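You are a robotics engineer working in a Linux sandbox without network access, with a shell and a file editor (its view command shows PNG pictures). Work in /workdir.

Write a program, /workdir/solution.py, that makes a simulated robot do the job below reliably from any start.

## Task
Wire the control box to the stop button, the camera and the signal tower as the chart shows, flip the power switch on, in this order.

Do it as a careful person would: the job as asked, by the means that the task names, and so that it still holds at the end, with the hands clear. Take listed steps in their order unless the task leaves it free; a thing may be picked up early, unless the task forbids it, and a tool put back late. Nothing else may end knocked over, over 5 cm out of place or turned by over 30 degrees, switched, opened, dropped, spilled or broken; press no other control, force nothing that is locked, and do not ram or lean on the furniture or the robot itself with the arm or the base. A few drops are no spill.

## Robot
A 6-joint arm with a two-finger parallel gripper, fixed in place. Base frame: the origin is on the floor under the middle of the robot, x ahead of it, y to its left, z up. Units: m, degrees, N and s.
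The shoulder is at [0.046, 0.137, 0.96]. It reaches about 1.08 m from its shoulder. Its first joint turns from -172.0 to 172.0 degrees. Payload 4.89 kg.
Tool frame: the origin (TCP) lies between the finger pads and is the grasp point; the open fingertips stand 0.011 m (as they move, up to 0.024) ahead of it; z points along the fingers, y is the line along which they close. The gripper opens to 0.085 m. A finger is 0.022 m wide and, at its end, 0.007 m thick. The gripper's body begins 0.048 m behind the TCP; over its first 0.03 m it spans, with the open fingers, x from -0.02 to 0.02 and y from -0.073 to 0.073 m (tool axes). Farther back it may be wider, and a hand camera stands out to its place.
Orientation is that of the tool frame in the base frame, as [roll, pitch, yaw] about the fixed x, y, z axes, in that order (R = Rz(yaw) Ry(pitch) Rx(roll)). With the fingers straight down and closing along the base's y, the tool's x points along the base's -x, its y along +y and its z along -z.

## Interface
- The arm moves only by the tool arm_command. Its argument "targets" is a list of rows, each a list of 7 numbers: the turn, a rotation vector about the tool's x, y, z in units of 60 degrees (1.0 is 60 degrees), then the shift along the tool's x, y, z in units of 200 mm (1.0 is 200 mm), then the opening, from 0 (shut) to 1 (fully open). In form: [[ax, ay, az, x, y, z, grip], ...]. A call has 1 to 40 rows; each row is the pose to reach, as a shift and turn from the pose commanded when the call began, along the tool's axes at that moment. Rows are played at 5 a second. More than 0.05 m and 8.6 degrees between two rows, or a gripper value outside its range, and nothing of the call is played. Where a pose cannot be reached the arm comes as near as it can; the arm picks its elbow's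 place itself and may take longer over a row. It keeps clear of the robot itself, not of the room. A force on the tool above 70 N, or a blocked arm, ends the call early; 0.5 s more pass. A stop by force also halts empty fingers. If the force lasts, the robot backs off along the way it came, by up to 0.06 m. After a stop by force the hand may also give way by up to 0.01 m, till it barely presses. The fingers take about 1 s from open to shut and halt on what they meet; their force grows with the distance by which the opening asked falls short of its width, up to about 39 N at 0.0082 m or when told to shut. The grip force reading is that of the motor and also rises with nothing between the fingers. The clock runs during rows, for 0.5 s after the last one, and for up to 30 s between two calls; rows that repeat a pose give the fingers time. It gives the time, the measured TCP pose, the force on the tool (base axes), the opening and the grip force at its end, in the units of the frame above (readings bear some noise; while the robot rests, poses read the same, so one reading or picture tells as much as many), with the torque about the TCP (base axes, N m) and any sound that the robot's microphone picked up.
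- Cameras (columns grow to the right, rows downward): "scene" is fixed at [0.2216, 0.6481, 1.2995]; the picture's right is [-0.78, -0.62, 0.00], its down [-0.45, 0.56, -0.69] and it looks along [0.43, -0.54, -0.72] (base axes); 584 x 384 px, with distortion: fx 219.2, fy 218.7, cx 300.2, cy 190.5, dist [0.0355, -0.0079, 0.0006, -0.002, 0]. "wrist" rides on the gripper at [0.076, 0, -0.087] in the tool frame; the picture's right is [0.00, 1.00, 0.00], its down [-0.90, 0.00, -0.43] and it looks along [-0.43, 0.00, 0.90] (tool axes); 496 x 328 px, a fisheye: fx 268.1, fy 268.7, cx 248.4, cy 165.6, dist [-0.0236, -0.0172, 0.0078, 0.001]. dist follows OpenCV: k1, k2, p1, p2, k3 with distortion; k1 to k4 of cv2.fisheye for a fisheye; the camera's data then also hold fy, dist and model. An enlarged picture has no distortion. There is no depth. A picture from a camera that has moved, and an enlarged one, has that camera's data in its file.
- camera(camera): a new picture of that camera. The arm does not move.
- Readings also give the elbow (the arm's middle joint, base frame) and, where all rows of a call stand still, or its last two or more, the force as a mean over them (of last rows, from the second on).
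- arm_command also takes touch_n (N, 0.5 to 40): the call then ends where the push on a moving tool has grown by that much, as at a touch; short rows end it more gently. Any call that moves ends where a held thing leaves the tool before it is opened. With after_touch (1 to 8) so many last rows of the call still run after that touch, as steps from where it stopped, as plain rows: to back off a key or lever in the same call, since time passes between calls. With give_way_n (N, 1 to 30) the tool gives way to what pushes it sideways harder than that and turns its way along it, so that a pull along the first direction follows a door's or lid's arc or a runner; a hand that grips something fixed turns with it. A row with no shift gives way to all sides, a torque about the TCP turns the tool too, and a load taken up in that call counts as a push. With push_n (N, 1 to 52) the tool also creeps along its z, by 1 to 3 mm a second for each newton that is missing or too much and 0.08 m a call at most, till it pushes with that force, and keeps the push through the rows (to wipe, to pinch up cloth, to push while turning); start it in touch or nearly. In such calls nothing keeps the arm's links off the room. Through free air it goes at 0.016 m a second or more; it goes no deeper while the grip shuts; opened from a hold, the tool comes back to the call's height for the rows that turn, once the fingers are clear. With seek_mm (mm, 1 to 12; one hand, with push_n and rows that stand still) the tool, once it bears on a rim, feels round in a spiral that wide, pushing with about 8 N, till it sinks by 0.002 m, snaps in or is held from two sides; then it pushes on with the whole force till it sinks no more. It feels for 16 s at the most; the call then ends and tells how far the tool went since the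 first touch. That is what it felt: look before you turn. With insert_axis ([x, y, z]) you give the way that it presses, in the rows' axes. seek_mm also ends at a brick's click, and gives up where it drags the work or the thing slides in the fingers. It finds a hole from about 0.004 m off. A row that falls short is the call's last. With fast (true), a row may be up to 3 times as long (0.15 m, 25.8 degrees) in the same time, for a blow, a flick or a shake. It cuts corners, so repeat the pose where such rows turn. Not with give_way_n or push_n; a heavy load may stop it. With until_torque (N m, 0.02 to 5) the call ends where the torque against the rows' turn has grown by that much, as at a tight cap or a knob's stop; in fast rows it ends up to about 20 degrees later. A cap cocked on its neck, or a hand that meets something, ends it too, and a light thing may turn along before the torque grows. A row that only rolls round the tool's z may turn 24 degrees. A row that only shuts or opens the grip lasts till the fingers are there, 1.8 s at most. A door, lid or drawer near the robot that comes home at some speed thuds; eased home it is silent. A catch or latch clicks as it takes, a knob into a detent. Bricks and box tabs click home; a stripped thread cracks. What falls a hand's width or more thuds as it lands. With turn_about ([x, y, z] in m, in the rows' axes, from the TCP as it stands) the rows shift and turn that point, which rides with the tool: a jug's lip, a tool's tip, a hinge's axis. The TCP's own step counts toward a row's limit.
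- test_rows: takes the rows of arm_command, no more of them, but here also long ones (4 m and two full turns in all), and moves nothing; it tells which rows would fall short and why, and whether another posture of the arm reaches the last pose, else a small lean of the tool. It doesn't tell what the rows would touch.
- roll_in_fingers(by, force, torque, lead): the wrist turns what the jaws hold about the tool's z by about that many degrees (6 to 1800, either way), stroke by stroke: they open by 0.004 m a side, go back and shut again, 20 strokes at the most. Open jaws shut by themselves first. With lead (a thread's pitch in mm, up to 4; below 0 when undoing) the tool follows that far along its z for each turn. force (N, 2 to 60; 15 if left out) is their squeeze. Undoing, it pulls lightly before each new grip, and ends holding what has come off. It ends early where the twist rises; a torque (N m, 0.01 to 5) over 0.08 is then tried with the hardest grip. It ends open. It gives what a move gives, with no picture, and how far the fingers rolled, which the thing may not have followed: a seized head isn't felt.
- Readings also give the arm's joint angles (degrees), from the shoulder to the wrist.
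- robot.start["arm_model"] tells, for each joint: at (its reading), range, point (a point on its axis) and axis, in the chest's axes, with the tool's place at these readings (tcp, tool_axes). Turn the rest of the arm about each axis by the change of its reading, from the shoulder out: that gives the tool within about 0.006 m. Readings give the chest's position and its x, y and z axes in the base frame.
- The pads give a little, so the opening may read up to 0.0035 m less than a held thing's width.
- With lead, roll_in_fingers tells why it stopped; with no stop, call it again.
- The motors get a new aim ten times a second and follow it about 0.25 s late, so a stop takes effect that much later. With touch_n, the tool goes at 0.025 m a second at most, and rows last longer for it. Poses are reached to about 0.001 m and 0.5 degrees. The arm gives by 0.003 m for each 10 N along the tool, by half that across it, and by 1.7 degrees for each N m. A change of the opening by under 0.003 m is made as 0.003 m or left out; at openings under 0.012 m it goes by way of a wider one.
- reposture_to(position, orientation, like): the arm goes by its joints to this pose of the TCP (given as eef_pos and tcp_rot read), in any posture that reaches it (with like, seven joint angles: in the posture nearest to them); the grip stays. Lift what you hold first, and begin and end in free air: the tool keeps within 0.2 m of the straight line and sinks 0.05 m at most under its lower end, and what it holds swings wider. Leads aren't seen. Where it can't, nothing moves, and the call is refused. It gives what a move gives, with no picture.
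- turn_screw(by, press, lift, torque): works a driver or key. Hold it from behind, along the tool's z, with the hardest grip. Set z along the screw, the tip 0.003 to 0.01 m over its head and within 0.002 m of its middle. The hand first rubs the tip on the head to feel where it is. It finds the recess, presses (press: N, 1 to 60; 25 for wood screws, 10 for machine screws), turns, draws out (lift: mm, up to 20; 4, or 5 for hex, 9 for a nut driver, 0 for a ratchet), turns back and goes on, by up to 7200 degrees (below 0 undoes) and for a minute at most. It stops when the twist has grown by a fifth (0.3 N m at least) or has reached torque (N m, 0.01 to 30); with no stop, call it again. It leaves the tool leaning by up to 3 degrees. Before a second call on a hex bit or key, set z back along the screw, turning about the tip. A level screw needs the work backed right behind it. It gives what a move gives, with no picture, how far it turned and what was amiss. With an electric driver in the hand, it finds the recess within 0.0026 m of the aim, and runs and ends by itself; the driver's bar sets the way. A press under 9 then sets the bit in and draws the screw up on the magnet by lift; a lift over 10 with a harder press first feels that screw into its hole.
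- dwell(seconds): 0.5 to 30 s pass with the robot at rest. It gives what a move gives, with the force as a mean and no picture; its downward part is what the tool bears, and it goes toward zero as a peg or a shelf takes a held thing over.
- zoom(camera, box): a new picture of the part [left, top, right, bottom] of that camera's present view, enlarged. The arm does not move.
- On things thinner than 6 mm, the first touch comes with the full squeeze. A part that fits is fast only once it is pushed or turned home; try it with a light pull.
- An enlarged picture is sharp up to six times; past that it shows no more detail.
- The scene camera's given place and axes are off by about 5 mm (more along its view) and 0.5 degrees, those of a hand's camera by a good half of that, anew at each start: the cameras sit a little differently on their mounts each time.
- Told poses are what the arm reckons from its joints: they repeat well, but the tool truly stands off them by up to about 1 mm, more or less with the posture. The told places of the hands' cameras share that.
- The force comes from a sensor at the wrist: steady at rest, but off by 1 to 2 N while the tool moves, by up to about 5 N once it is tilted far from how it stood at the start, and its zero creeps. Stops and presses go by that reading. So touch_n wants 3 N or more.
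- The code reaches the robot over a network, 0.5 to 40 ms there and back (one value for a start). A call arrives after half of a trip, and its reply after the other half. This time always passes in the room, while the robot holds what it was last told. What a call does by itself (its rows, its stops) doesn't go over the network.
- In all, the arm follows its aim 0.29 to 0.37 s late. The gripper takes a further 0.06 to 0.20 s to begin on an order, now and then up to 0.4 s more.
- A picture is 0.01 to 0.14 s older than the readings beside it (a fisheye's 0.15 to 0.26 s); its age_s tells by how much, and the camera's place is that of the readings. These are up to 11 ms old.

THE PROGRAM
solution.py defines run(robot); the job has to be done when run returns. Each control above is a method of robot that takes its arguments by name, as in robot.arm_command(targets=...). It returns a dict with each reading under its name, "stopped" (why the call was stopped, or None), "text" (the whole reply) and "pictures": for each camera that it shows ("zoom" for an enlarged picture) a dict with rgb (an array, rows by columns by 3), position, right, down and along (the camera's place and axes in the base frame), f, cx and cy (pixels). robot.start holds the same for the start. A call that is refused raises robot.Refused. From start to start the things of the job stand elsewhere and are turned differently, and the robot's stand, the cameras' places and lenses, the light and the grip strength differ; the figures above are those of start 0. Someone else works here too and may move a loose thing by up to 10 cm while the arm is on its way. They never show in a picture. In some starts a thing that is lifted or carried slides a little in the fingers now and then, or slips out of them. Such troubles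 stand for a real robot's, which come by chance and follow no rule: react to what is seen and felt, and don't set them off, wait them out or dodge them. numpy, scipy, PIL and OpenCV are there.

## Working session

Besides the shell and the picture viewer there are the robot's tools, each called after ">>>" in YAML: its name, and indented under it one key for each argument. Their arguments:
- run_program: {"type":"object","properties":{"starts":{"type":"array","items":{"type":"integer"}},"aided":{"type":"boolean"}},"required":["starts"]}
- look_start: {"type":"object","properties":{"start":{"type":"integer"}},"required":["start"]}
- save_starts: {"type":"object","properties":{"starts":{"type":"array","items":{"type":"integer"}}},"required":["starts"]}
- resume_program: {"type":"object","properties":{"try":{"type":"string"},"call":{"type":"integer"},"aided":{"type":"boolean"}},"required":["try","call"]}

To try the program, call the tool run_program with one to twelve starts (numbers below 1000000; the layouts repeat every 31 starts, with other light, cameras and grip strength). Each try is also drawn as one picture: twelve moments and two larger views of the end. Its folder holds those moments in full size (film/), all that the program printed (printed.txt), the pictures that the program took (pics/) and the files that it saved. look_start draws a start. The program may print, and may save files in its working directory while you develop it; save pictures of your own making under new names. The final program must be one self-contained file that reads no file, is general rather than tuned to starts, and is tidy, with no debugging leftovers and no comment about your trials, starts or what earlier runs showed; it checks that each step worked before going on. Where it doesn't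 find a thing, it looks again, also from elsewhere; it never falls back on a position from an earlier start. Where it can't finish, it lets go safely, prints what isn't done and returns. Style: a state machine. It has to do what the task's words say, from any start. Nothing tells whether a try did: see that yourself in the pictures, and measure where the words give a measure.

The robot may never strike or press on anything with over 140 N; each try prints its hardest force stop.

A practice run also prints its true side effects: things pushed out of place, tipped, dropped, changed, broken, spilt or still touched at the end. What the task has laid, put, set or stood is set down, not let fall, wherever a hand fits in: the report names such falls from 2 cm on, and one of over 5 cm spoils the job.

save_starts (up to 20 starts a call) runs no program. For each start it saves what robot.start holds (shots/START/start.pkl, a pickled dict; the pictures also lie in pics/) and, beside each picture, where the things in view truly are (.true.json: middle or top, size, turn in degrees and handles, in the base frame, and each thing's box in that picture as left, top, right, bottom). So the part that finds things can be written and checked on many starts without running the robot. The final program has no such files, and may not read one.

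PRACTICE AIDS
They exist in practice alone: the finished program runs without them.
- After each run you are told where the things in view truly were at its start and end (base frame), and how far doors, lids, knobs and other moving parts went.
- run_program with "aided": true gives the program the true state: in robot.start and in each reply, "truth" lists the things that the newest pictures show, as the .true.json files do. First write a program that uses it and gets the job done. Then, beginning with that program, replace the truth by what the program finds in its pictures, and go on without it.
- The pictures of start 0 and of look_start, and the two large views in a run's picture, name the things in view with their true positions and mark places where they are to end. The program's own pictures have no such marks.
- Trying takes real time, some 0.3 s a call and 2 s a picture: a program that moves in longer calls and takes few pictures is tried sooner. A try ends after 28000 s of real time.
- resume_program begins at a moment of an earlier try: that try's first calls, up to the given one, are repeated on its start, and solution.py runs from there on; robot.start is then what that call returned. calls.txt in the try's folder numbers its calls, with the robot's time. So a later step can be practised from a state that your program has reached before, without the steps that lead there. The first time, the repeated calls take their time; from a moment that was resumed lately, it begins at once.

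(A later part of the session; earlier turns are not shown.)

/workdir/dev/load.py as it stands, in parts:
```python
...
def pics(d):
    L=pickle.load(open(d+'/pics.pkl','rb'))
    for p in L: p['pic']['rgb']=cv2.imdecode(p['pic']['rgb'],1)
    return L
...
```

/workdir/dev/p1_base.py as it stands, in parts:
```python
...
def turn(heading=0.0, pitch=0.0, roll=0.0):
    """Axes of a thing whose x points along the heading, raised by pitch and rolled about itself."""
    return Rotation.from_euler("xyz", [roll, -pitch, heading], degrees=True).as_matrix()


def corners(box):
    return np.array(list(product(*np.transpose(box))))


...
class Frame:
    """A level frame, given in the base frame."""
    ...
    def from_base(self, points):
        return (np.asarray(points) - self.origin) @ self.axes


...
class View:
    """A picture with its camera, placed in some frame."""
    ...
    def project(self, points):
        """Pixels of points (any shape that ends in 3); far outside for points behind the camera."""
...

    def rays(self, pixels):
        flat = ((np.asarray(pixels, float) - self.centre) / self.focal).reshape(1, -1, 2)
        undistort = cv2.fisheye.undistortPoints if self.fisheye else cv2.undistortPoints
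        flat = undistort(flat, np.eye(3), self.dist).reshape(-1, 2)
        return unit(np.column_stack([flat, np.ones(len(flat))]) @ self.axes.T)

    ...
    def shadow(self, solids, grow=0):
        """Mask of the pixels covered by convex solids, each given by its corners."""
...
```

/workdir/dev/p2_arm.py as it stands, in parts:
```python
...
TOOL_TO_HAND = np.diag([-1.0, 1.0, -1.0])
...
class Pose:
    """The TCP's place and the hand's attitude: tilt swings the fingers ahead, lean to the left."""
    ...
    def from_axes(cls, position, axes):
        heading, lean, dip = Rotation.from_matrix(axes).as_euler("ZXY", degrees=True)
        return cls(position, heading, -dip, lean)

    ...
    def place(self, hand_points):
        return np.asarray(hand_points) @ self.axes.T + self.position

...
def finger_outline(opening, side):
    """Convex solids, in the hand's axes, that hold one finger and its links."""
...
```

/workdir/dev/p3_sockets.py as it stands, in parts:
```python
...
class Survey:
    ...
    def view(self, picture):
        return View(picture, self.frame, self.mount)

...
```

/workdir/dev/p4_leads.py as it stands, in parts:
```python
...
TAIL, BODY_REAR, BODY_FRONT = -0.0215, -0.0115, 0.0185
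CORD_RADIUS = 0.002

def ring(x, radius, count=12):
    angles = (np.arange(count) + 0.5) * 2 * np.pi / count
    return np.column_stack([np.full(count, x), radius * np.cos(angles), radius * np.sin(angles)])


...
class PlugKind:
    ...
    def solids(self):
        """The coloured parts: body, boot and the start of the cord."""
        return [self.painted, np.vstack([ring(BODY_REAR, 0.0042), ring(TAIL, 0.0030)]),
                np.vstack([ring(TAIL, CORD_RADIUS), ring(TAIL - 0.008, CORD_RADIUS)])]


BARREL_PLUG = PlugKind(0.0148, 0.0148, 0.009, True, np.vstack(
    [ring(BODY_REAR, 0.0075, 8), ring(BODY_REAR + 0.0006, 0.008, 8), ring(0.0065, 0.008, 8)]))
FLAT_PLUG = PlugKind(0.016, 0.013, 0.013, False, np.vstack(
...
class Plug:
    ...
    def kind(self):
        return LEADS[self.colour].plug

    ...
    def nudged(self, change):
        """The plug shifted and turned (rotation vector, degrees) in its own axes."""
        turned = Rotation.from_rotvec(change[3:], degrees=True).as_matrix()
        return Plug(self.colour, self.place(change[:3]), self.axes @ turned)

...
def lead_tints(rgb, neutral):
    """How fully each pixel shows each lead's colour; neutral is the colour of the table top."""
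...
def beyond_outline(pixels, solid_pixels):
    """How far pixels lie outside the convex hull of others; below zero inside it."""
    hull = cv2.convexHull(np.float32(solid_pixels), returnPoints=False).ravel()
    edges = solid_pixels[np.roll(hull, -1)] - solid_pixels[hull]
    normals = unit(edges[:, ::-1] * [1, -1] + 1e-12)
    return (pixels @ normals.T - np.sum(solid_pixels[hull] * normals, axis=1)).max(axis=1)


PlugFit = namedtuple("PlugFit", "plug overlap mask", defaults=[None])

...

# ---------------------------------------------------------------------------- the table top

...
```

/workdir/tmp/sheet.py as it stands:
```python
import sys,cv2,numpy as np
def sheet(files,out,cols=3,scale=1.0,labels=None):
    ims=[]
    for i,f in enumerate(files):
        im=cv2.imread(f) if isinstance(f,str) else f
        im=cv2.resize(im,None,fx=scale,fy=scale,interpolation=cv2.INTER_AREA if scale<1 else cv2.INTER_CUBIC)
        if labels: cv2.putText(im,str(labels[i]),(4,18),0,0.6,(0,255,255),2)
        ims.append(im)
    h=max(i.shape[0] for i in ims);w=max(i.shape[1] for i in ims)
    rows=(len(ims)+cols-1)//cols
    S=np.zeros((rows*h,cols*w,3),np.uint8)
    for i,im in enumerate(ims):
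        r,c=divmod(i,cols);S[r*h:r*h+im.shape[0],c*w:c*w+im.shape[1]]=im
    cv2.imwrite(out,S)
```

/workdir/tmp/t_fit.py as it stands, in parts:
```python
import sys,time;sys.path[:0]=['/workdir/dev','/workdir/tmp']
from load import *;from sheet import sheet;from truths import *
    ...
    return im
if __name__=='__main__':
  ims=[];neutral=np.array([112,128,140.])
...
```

View /workdir/tmp/a.png

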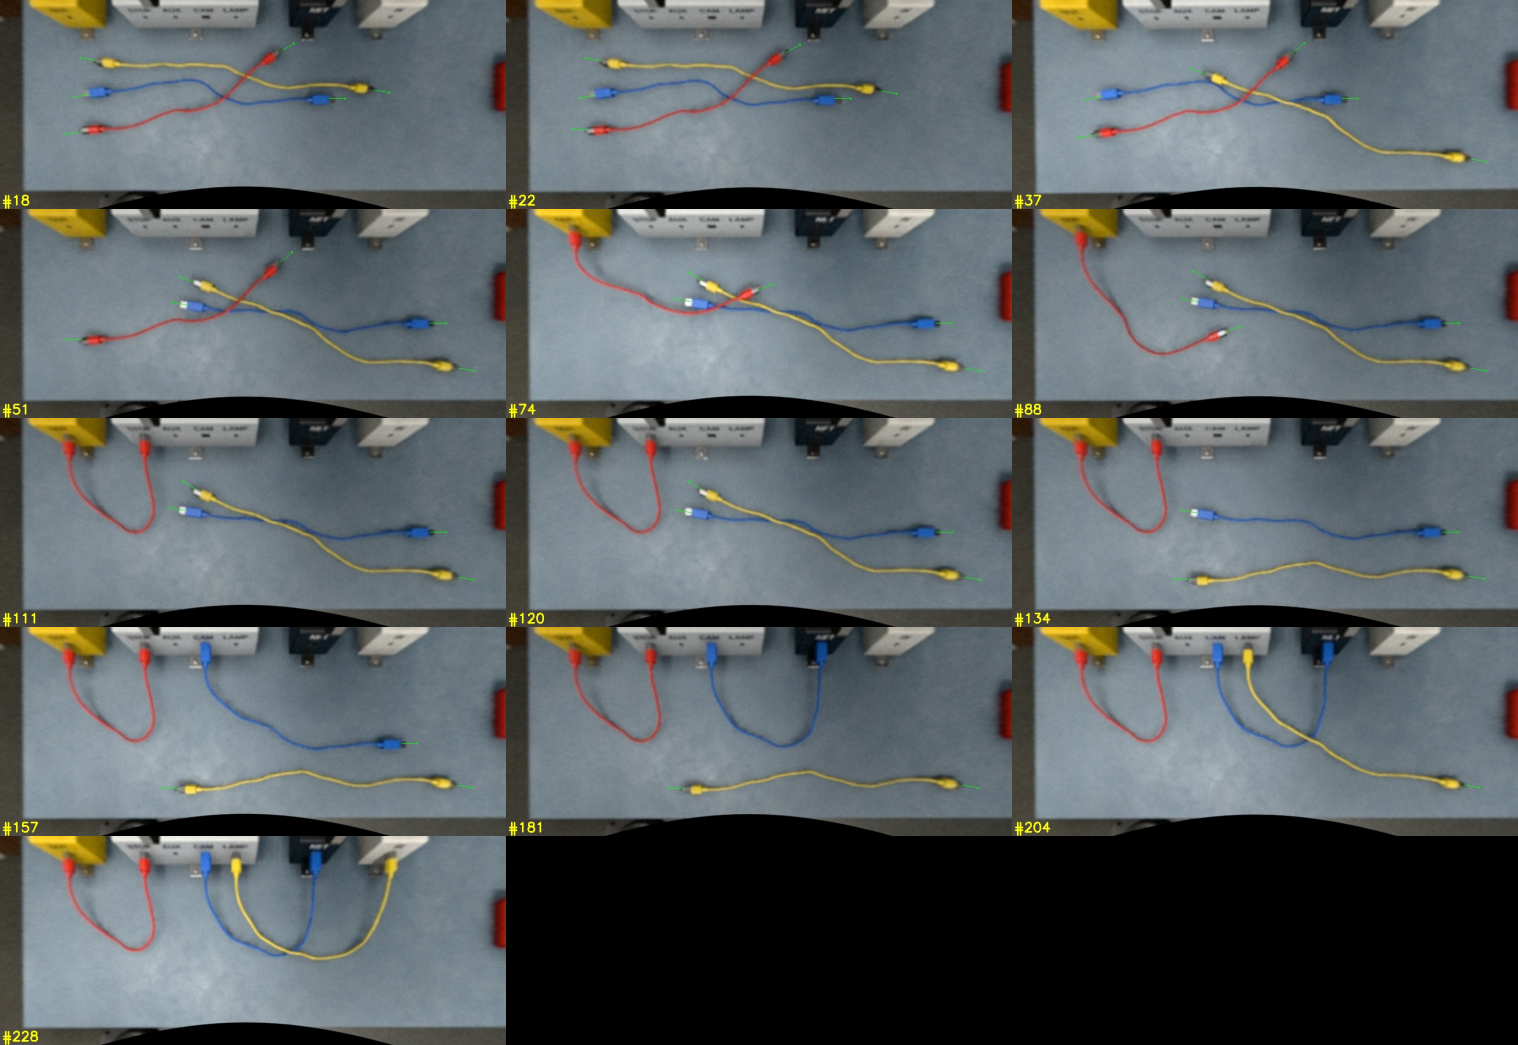

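```bash
cd /workdir && cat dev/load.py; cat tmp/t_fit.py | head -60; cat > tmp/held_data.py <<'E'
# collects the in-hand zooms (with truth) of aided runs
import sys,glob,pickle,re;sys.path[:0]=['/workdir/dev']
from load import *
def held_items(pattern):
    out=[]
    for d in sorted(glob.glob(pattern)):
        try: P=pickle.load(open(d+'/pics.pkl','rb')); o,yaw,m=pickle.load(open(d+'/sv.pkl','rb'))
        except Exception as e: continue
        F=Frame(o,yaw)
        for p in P:
            if 'guess' in p and 0.011<p['w']<0.02 and p['truth']:
                pic={**p['pic'],'rgb':cv2.imdecode(p['pic']['rgb'],1)}
                g=Plug(*p['guess'])
                axes=Rotation.from_euler('xyz',p['rot'],degrees=True).as_matrix()@TOOL_TO_HAND
                hand=Pose.from_axes(F.from_base(p['tcp']),F.axes.T@axes)
                L=[t for t in p['truth'] if t['name']==g.colour+' plug']
                if not L: continue
                t=min(L,key=lambda t:np.linalg.norm(F.from_base(t['centre'])-g.position))
                out.append(dict(name=d.split('/')[-1][:]+'#%d'%p['n'],view=View(pic,F,m),guess=g,hand=hand,neutral=p['neutral'],centre=F.from_base(t['centre']),pitch=90-t['tilt'],t=t,w=p['w']))
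    return out
if __name__=='__main__':
    I=held_items('/workdir/runs/014_*')
    print(len(I)); print(I[0]['t'])
    ims=[]
    for it in I:
        im=it['view'].rgb[60:400,120:380][...,::-1].astype(np.float32)/255
        im=np.ascontiguousarray((im**0.55*255).astype(np.uint8)); cv2.putText(im,it['name'][9:],(2,330),0,0.5,(0,255,255),1); ims.append(im)
    ims=ims[:28]
    while len(ims)%7: ims.append(ims[0]*0)
    cv2.imwrite('/workdir/tmp/a.png',np.vstack([np.hstack(ims[i:i+7]) for i in range(0,len(ims),7)]))
E
python3 tmp/held_data.py
```

```text
import pickle,cv2,glob,os,numpy as np
def pics(d):
    L=pickle.load(open(d+'/pics.pkl','rb'))
    for p in L: p['pic']['rgb']=cv2.imdecode(p['pic']['rgb'],1)
    return L
def src(*parts):
    return ''.join(open(f'/workdir/dev/{p}').read() for p in parts)
import sys,time;sys.path[:0]=['/workdir/dev','/workdir/tmp']
from load import *;from sheet import sheet;from truths import *
exec(src('p1_base.py','p2_arm.py','p3_sockets.py','p4_leads.py'))
def overlay(v,r):
    plug=r.plug
    im=v.rgb[...,::-1].copy()
    m=r.mask if r.mask is not None else np.zeros(im.shape[:2],bool)
    im[m^ndimage.binary_erosion(m)]=(255,255,255)
    for s in plug.kind.solids:
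        cv2.polylines(im,[cv2.convexHull(np.int32(v.project(plug.place(s))*16))],True,(0,255,0),1,cv2.LINE_AA,4)
    return im
if __name__=='__main__':
  ims=[];neutral=np.array([112,128,140.])
  for f,c in (('005_start0/rtop','red'),('005_start0/btop','blue'),('005_start0/ytop','yellow'),('005_start0/rside','red'),('005_start0/bside','blue'),('005_start0/yside','yellow'),('010_start0/frontzr','red'),('010_start0/frontzb','blue'),('008_start0/frontzr','red')):
    a=pickle.load(open(f'runs/{f}.pkl','rb'));v=View(a['pic']);T=lead_tints(v.rgb,neutral)
    th=min([t for t in (a['truth'] or layout(0)) if t['name']==c+' plug'],key=lambda t:np.linalg.norm(t['centre']-a['tcp']))
    h=th['yaw']+90;tp=np.array(th['centre'])-level(h)*(0.005 if c=='blue' else 0.003)
    if 'front' in f:
        hand=Pose.from_axes(a['tcp'],a['R']@TOOL_TO_HAND)
        g=Plug(c,hand.place(-Z*0.0205),turn(hand.heading));sp=np.array([0.003,0.001,0.002,5,10,3])
    else:
        g=Plug(c,tp+[0.004,-0.003,0],turn(h+8));sp=np.array([0.01,0.01,0.002,10,5,15])
    t=time.time();r=fit_plug(v,T,g,sp);t=time.time()-t
    print(f,round(t,2),round(r.overlap,3),np.round((r.plug.position-tp)@r.plug.axes*1e3,1),np.round((r.plug.position-g.position)@r.plug.axes*1e3,1),round(wrap(r.plug.heading-h),1),round(r.plug.pitch,1),th['tilt'],np.round(r.plug.axes[2,1]*57,1))
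    ims.append(overlay(v,r))
  sheet(ims,'/workdir/tmp/a.png',3,0.9)Traceback (most recent call last):
  File "/workdir/tmp/held_data.py", line 22, in <module>
    I=held_items('/workdir/runs/014_*')
  File "/workdir/tmp/held_data.py", line 9, in held_items
    F=Frame(o,yaw)
      ^^^^^
NameError: name 'Frame' is not defined
```

View /workdir/tmp/a.png

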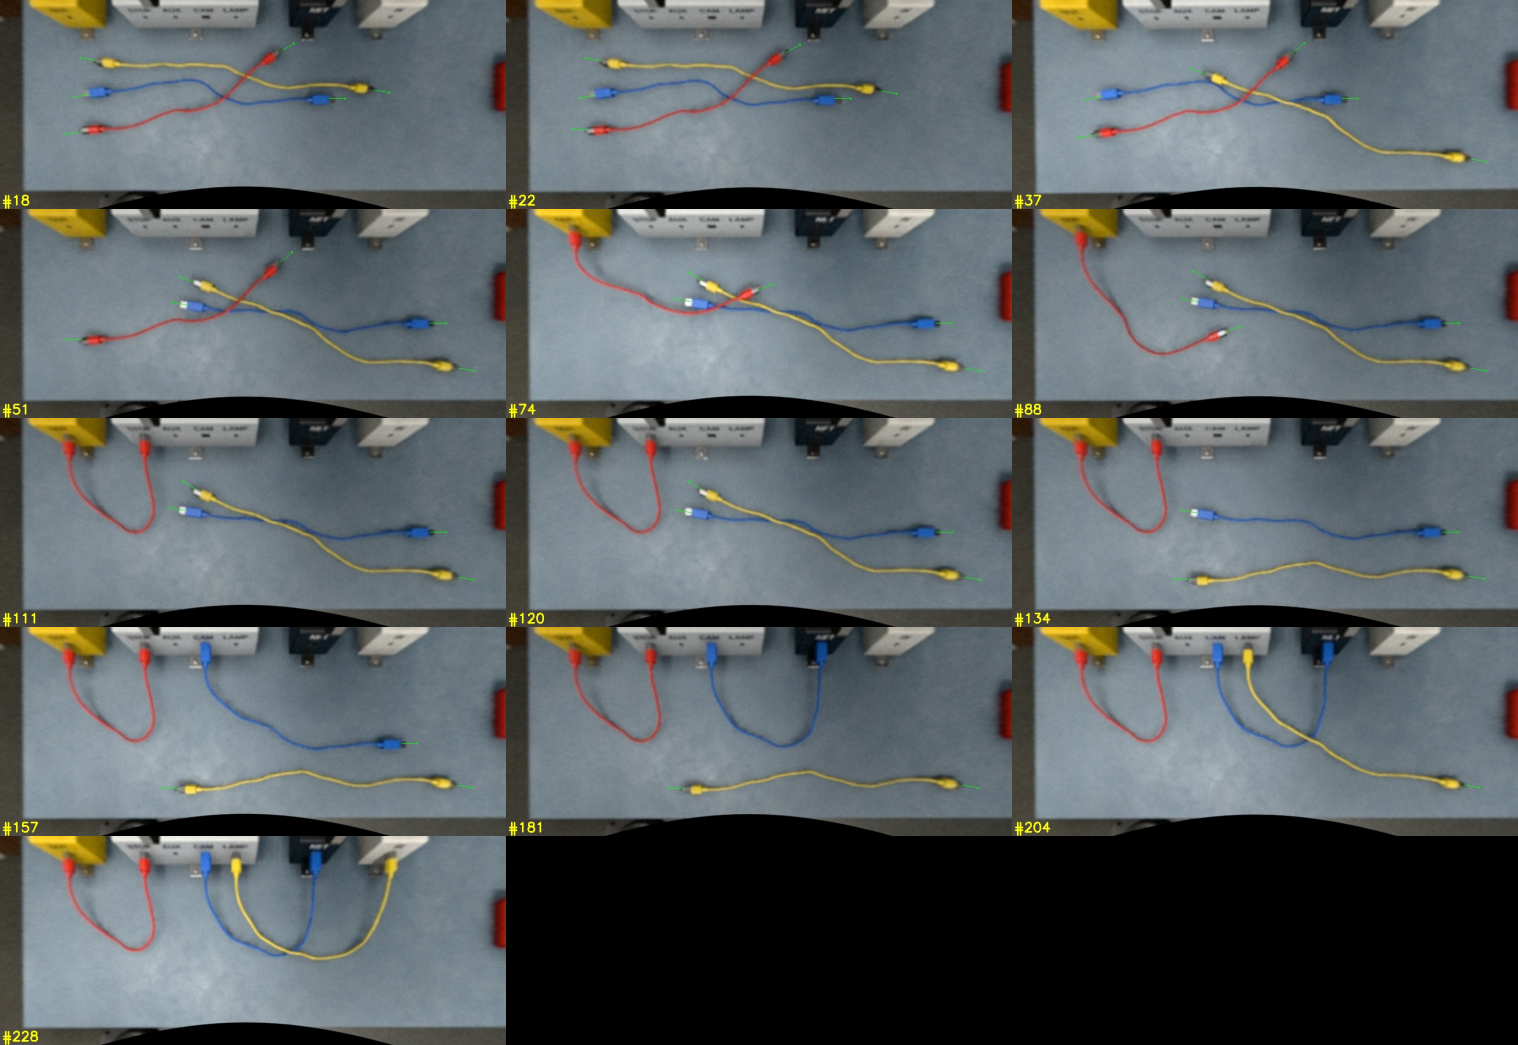

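```bash
cd /workdir && sed -i "s/^from load import \*$/from load import *\nlog=lambda *a:None\nexec(src('p1_base.py','p2_arm.py','p3_sockets.py','p4_leads.py'))/" tmp/held_data.py && python3 tmp/held_data.py
```

```text
31
{'name': 'red plug', 'centre': [0.18, 0.59, 0.78], 'size': [0.016, 0.016, 0.05], 'yaw': 0.0, 'tilt': 90, 'foot_top_z': [0.771, 0.788]}
```

View /workdir/tmp/a.png

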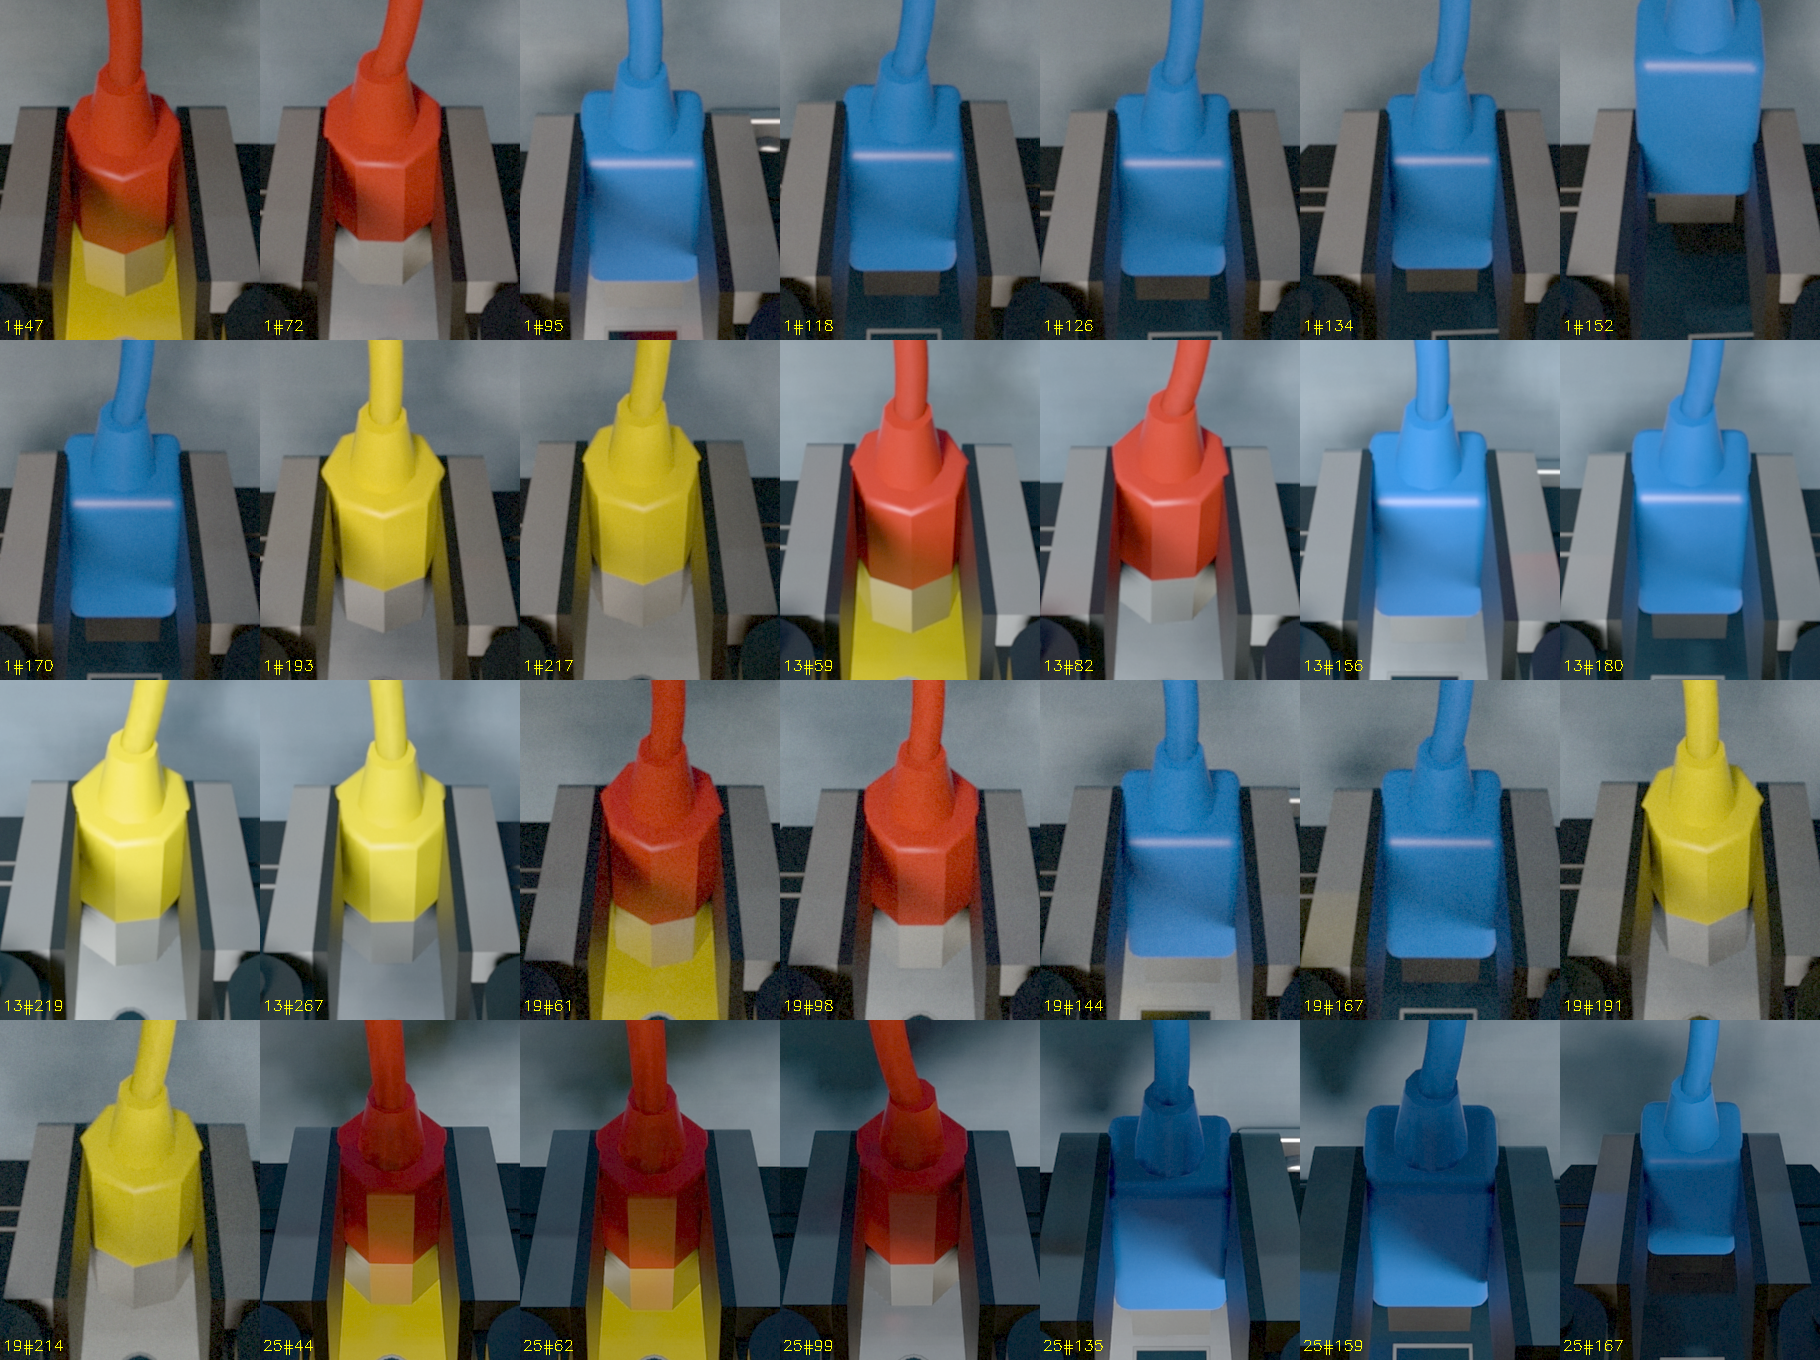

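```bash
cd /workdir && cat > tmp/t_held.py <<'E'
import sys;sys.path[:0]=['/workdir/tmp']
from held_data import *
from sheet import sheet
import time
I=held_items('/workdir/runs/01[34]_*')
ims=[]
for it in I:
    v=it['view'];g=it['guess']
    T=lead_tints(v.rgb,it['neutral'])
    im=np.ascontiguousarray(((v.rgb[...,::-1]/255.)**0.55*255).astype(np.uint8))
    m=T[g.colour]>0.5
    im[m^ndimage.binary_erosion(m)]=(255,255,255)
    h=it['hand']
    pads=v.shadow([h.place(finger_outline(it['w'],s)[0]) for s in (-1,1)])
    im[pads^ndimage.binary_erosion(pads)]=(0,255,255)
    tp=Plug(g.colour,it['centre'],turn(h.heading,it['pitch'])); tp=tp.nudged(np.array([-(0.005 if g.colour=='blue' else 0.003),0,0,0,0,0]))
    for s in tp.kind.solids[:2]:
        cv2.polylines(im,[cv2.convexHull(np.int32(v.project(tp.place(s))*16))],True,(0,255,0),1,cv2.LINE_AA,4)
    im=np.ascontiguousarray(im[60:400,120:380]); cv2.putText(im,it['name'][9:],(2,330),0,0.5,(0,255,255),1); ims.append(im)
ims=ims[-28:]
cv2.imwrite('/workdir/tmp/a.png',np.vstack([np.hstack(ims[i:i+7]) for i in range(0,len(ims),7)]))
E
python3 tmp/t_held.py
```

```text
(no output)
```

View /workdir/tmp/a.png

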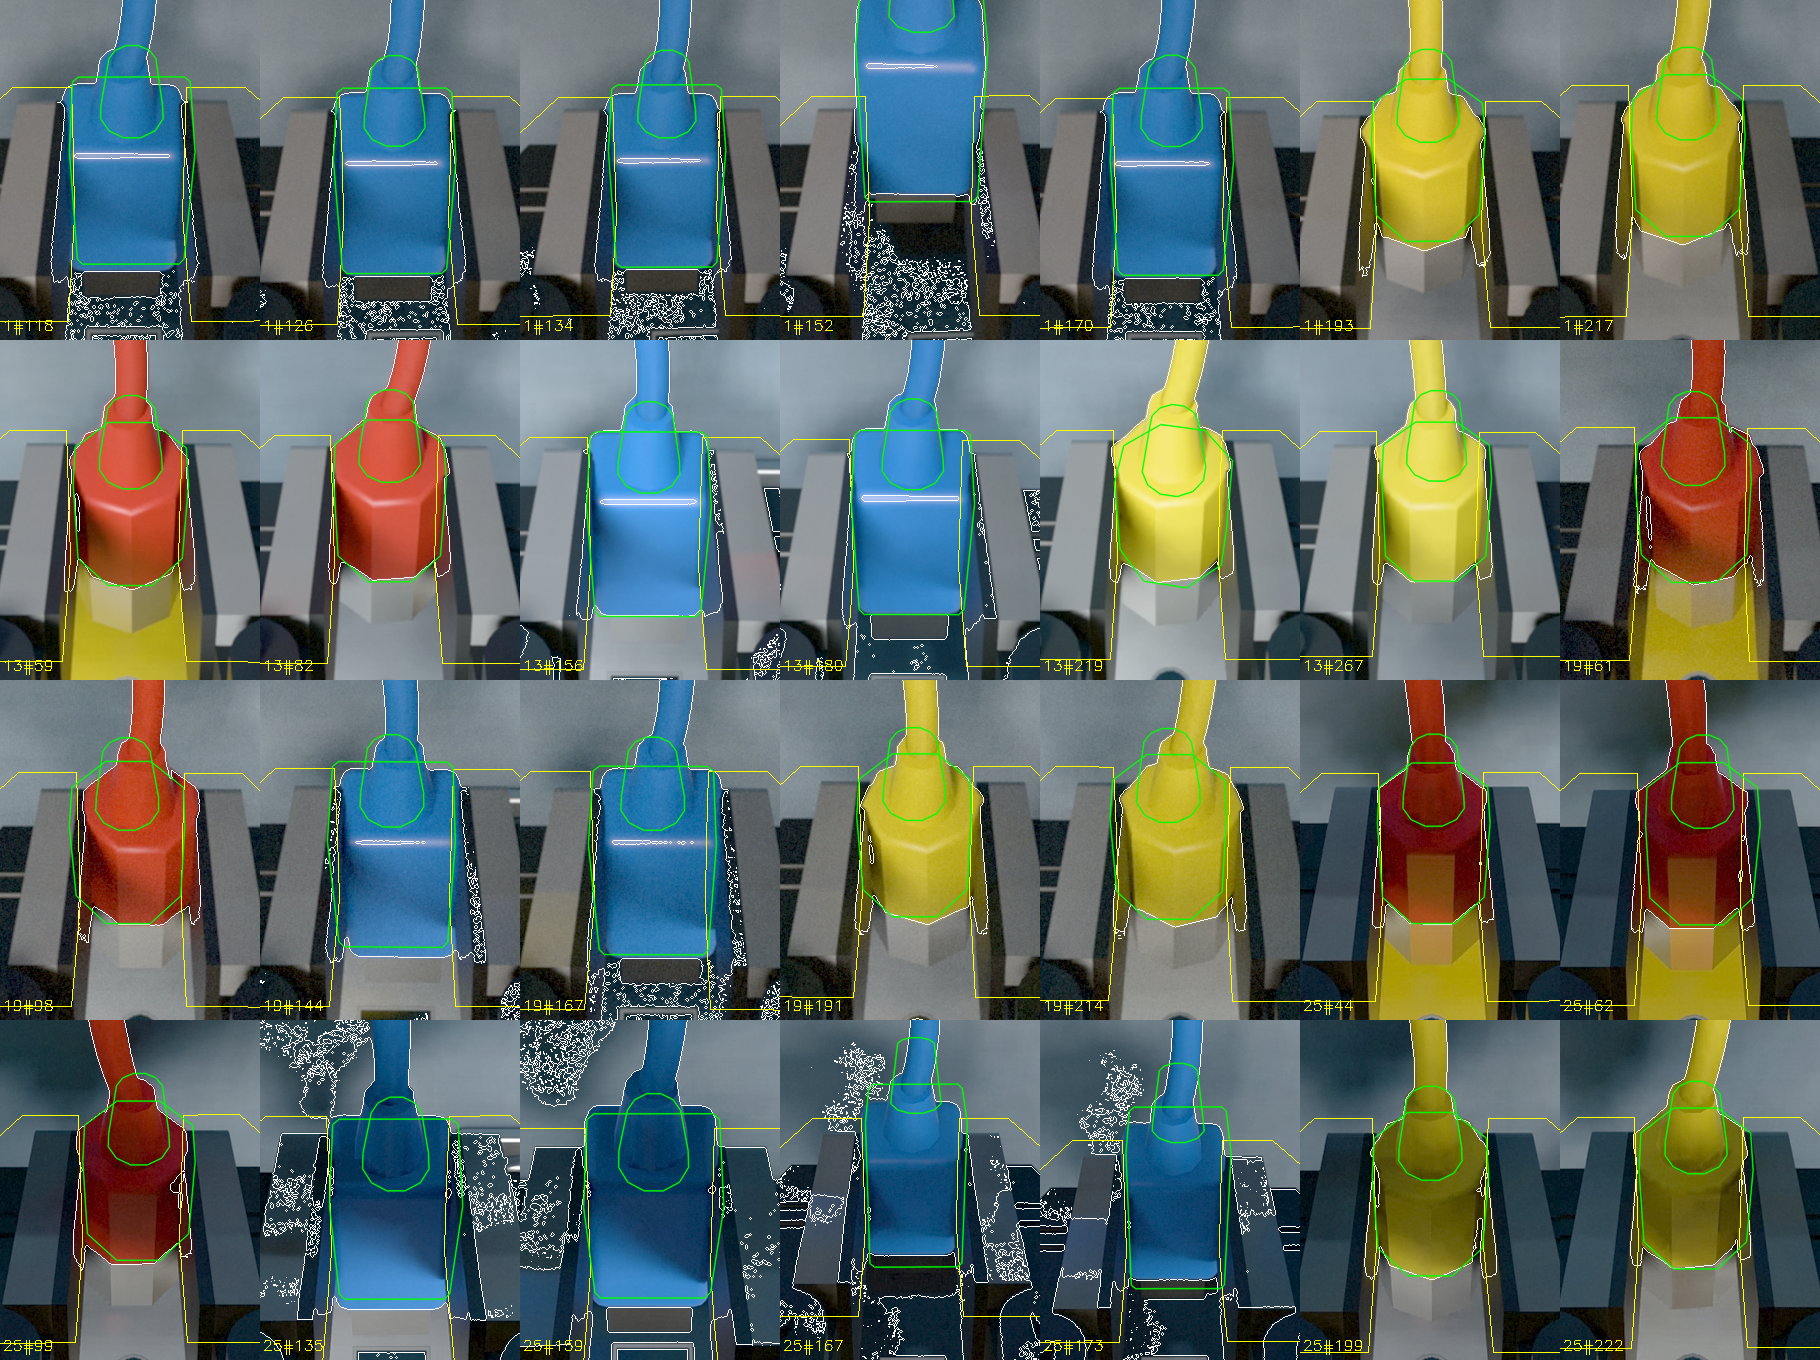

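```bash
cd /workdir && sed -i "s/pitch=90-t\['tilt'\]/pitch=t['tilt']-90/" tmp/held_data.py && python3 - <<'E'
s=open('dev/p4_leads.py').read()
a=s.index('PlugFit = namedtuple'); b=s.index('# ---------------------------------------------------------------------------- the table top')
new='''PlugFit = namedtuple("PlugFit", "plug overlap")


def plug_mask(view, tint, guess):
    """The pixels of a plug's colour, without cords and other thin things."""
    around = view.shadow([guess.place(corners([[-0.022, -0.016, 0.0], [0.022, 0.016, 0.0]]))])
    own = tint[around & (tint > 0.5)]
    if not len(own):
        return around & False
    mask = ndimage.binary_fill_holes(cv2.GaussianBlur(tint, (0, 0), 1.0) > max(0.4, 0.6 * np.percentile(own, 80)))
    radius = 0.00255 / view.grain(guess.place(TAIL * X))
    return ndimage.distance_transform_edt(ndimage.distance_transform_edt(mask) <= radius) <= radius


def fit_plug(view, tints, guess, spread, unsure=False):
    """Fits a plug's outline to its colour in a picture, within about spread of a guess.

    unsure: the pixels where the outline cannot be trusted.
    """
    grain, solids = view.grain(guess.position), guess.kind.solids
    mask = plug_mask(view, tints[guess.colour], guess)
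    foreign = ndimage.binary_opening(
        sum(tint > 0.6 for colour, tint in tints.items() if colour != guess.colour) > 0, iterations=2)
    edge = (ndimage.binary_erosion(mask, border_value=1) ^ mask) & ~np.asarray(unsure)
    beside_foreign = edge & ndimage.binary_dilation(foreign, iterations=4)
    if beside_foreign.sum() < 0.25 * edge.sum() and not np.any(unsure):
        edge &= ~beside_foreign
    pixels = np.argwhere(edge)[::2, ::-1].astype(float)

    def gaps(change, among):
        plug = guess.nudged(change * spread)
        beyond = [beyond_outline(among, view.project(plug.place(solid))) for solid in solids]
        return grain * (0.5 + np.min(beyond, axis=0))

    change = np.zeros(6)
    for reach, tolerance in ((0.012, 0.002), (0.004, 0.001), (0.002, 0.0005)):
        near = pixels[gaps(change, pixels) < reach]
        if len(near) < 20:
            return PlugFit(guess, 0.0)
        weight = np.sqrt(WEIGHT / len(near)) * 0.0005 / tolerance if False else np.sqrt(WEIGHT / len(near))
        change = least_squares(lambda state: np.hstack([weight * np.arctan(gaps(state, near) / tolerance), state]),
                               change, method="lm", max_nfev=140).x
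    plug = guess.nudged(change * spread)
    outline = view.shadow([plug.place(solid) for solid in solids])
    judged = ndimage.binary_dilation(outline, iterations=int(0.003 / grain)) & ~foreign & ~np.asarray(unsure)
    fit_plug.mask = mask  # dev
    return PlugFit(plug, (mask & outline & judged).sum() / max(1, ((mask | outline) & judged).sum()))


WEIGHT = 40.0


'''
s=s[:a]+new+s[b:]
s=s.replace('''        """The coloured parts: body, boot and the start of the cord."""
        return [self.painted, np.vstack([ring(BODY_REAR, 0.0042), ring(TAIL, 0.0030)]),
                np.vstack([ring(TAIL, CORD_RADIUS), ring(TAIL - 0.008, CORD_RADIUS)])]''','''        """The coloured parts: body and boot."""
        return [self.painted, np.vstack([ring(BODY_REAR, 0.0042), ring(TAIL, 0.0030)])]''')
s=s.replace("[ring(BODY_REAR, 0.0075, 8), ring(BODY_REAR + 0.0006, 0.008, 8), ring(0.0065, 0.008, 8)]","[ring(BODY_REAR, 0.0072), ring(BODY_REAR + 0.0006, 0.0077), ring(0.0065, 0.0077)]")
s=s.replace("def ring(x, radius, count=12):","def ring(x, radius, count=16):")
open('dev/p4_leads.py','w').write(s)
s=open('dev/p1_base.py').read()
s=s.replace('''    def rays(self, pixels):''','''    def grain(self, point):
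        """The size of a pixel at a point."""
        return np.linalg.norm(point - self.position) / self.focal[0]

    def rays(self, pixels):''')
open('dev/p1_base.py','w').write(s)
E
cat > tmp/t_held.py <<'E'
import sys;sys.path[:0]=['/workdir/tmp']
import held_data
from held_data import *
import time
pat=sys.argv[1] if len(sys.argv)>1 else '01[34]_*'
I=held_items('/workdir/runs/'+pat)
SP=np.array([0.0015,0.002,0.001,0.1,5.0,0.1])
def run(it,g,SP=SP):
    v=it['view'];h=it['hand']
    T=it.setdefault('T',lead_tints(v.rgb,it['neutral']))
    pads=v.shadow([h.place(finger_outline(it['w'],s)[0]) for s in (-1,1)],grow=int(0.002/v.grain(g.position)))
    return fit_plug(v,T,g,SP,pads),pads
def truth(it):
    tp=Plug(it['guess'].colour,it['centre'],turn(it['hand'].heading,it['pitch'])); return tp.nudged(np.array([-(0.005 if tp.colour=='blue' else 0.003),0,0,0,0,0]))
if __name__=='__main__':
  ims=[]
  for it in I:
    v=it['view'];g=it['guess'];tp=truth(it)
    g=Plug(g.colour,g.position,turn(it['hand'].heading,g.pitch))
    t=time.time();f,pads=run(it,g);t=time.time()-t
    e=lambda p:f"{np.round((p.tip-tp.tip)@turn(tp.heading)*1e3,1)} {p.pitch-tp.pitch:5.1f}"
    print(f"{it['name'][4:]:14s} {g.colour:6s} {t:.1f}s ov {f.overlap:.2f} guess {e(g):28s} fit {e(f.plug):28s} lat {(f.plug.position-it['hand'].position)@it['hand'].axes[:,1]*1e3:.1f}")
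    im=np.ascontiguousarray(((v.rgb[...,::-1]/255.)**0.55*255).astype(np.uint8))
    m=fit_plug.mask
    im[(m^ndimage.binary_erosion(m))&~pads]=(255,255,255)
    for s in tp.kind.solids[:2]:
        cv2.polylines(im,[cv2.convexHull(np.int32(v.project(f.plug.place(s))*16))],True,(0,255,0),1,cv2.LINE_AA,4)
    im=np.ascontiguousarray(im[60:400,120:380]); cv2.putText(im,it['name'][9:],(2,330),0,0.5,(0,255,255),1); ims.append(im)
  ims=ims[-28:]
  while len(ims)%7: ims.append(ims[0]*0)
  cv2.imwrite('/workdir/tmp/a.png',np.vstack([np.hstack(ims[i:i+7]) for i in range(0,len(ims),7)]))
E
python3 tmp/t_held.py
```

```text
start0#28      red    0.1s ov 0.97 guess [-0.5  0.1  2.5]  -2.0       fit [-0.3 -0.6  3.2]   0.5       lat -0.7
start0#76      red    0.1s ov 0.98 guess [2.5 0.1 1.1]  -1.9          fit [ 1.9 -0.8  1.7]   1.0       lat -0.8
start0#101     blue   0.1s ov 0.97 guess [-0.3 -0.9  1.2]  -3.0       fit [-0.6 -1.5  1.6]  -1.1       lat -0.7
start0#129     blue   0.1s ov 0.98 guess [ 1.1 -0.7  1.9]   0.0       fit [ 1.4 -1.3  1.7]   0.3       lat -0.5
start0#183     yellow 0.1s ov 0.98 guess [-0.3 -0.3  2.8]   1.8       fit [ 0.5 -1.   2.5]   1.5       lat -0.7
start0#209     yellow 0.1s ov 0.98 guess [ 1.9 -0.6  1.7]  -0.1       fit [ 1.8 -1.3  2.3]   2.1       lat -0.6
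start1#47      red    0.1s ov 0.98 guess [ 0.2 -0.6 -0.3]   0.0       fit [ 1.  -1.4  0.5]   1.8       lat -0.8
start1#72      red    0.1s ov 0.98 guess [1.7 0.3 0.2]   0.2          fit [ 1.5 -0.8  0.2]   1.5       lat -1.1
start1#95      blue   0.1s ov 0.98 guess [ 0.3 -0.1 -1.3]  -2.8       fit [ 0.7 -1.  -0.1]  -0.2       lat -0.9
start1#118     blue   0.1s ov 0.98 guess [ 1.8 -0.3 -0.3]  -1.1       fit [ 1.7 -1.1 -0. ]   0.4       lat -0.8
start1#126     blue   0.1s ov 0.98 guess [0.5 0.1 0.3]   0.1          fit [ 0.7 -0.   0.2]   0.6       lat -0.3
start1#134     blue   0.1s ov 0.98 guess [1.1 0.2 0.3]   0.9          fit [ 1.5 -0.6 -0.1]   0.6       lat -0.7
start1#152     blue   0.1s ov 0.51 guess [20.7  0.6  1. ]   4.0       fit [18.2 -5.8  5.8]  14.0       lat -5.7
start1#170     blue   0.1s ov 0.98 guess [-0.3 -0.2  0.2]   0.1       fit [ 0.3 -1.2  0.2]   0.3       lat -1.0
start1#193     yellow 0.1s ov 0.97 guess [0.5 0.2 0.6]   0.9          fit [ 1.3 -0.8  1.2]   2.4       lat -1.1
start1#217     yellow 0.1s ov 0.98 guess [ 0.1 -0.2  0.7]  -0.1       fit [ 0.4 -0.9  0.9]   0.9       lat -0.7
start13#59     red    0.1s ov 0.98 guess [ 0.8 -0.8 -0.6]  -0.0       fit [ 1.2 -0.5  0.3]   2.2       lat 0.3
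start13#82     red    0.1s ov 0.98 guess [ 1.  -0.7  0.3]   1.0       fit [0.3 0.3 0.1]   1.6          lat 0.9
start13#156    blue   0.1s ov 0.98 guess [-0.2 -0.5 -0.5]  -0.8       fit [-0.1  0.1 -0.6]  -0.4       lat 0.6
start13#180    blue   0.1s ov 0.98 guess [ 0.4 -0.8 -0.9]  -1.1       fit [ 0.5 -0.2 -0.9]  -0.2       lat 0.6
start13#219    yellow 0.1s ov 0.98 guess [ 0.4 -1.  -1.3]  -2.0       fit [ 0.  -0.7  0.4]   2.4       lat 0.3
start13#267    yellow 0.1s ov 0.98 guess [-0.3 -1.2  1. ]   1.9       fit [ 0.1 -0.8  1.2]   2.9       lat 0.3
start19#61     red    0.1s ov 0.98 guess [ 1.1 -0.4 -0.8]   0.0       fit [ 1.5  1.  -0.6]   1.0       lat 1.4
start19#98     red    0.1s ov 0.98 guess [ 0.2  0.3 -0.7]  -0.8       fit [ 1.1  1.8 -0.1]   0.6       lat 1.5
start19#144    blue   0.1s ov 0.97 guess [ 1.4  0.2 -1. ]  -1.8       fit [ 1.9  1.1 -0.4]  -0.4       lat 0.9
start19#167    blue   0.1s ov 0.98 guess [ 0.6 -0.6 -1.1]  -1.0       fit [ 1.3  1.1 -0.3]   0.4       lat 1.7
start19#191    yellow 0.1s ov 0.98 guess [ 1.3  0.1 -0. ]  -0.0       fit [1.6 1.1 0.2]   1.3          lat 1.0
start19#214    yellow 0.1s ov 0.98 guess [ 1.1  0.3 -0.1]  -0.0       fit [1.4 1.9 0.4]   1.2          lat 1.6
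start25#44     red    0.1s ov 0.98 guess [-0.3 -0.3  1. ]   1.0       fit [ 0.1 -0.5  0.9]   1.9       lat -0.2
start25#62     red    0.1s ov 0.98 guess [ 0.2 -1.5  0.5]   0.2       fit [ 0.8 -1.6  0.8]   1.3       lat -0.1
start25#99     red    0.1s ov 0.98 guess [ 0.4 -1.   0.5]   0.2       fit [ 0.8 -0.8  0.2]   0.3       lat 0.2
start25#135    blue   0.1s ov 0.98 guess [-0.1 -0.9 -2.1]  -4.0       fit [ 0.5 -0.7 -0.3]  -0.6       lat 0.2
start25#159    blue   0.1s ov 0.97 guess [ 1.4 -0.4 -2.1]  -4.1       fit [ 1.2 -0.3 -0.4]   0.6       lat 0.1
start25#167    blue   0.1s ov 0.97 guess [ 0.7 -0.7  8. ]  11.1       fit [-0.4 -0.7  0.9]   0.1       lat 0.2
start25#173    blue   0.1s ov 0.96 guess [-1.9 -1.   4.3]   8.0       fit [ 0.1 -0.6  0.4]   0.1       lat 0.2
start25#199    yellow 0.1s ov 0.98 guess [-0.  -0.  -0.7]   0.1       fit [ 0.9 -0.3  0.2]   1.6       lat -0.3
start25#222    yellow 0.1s ov 0.98 guess [ 0.  -0.9 -0.1]   0.1       fit [ 0.3 -0.7  0.1]   1.3       lat 0.2
```

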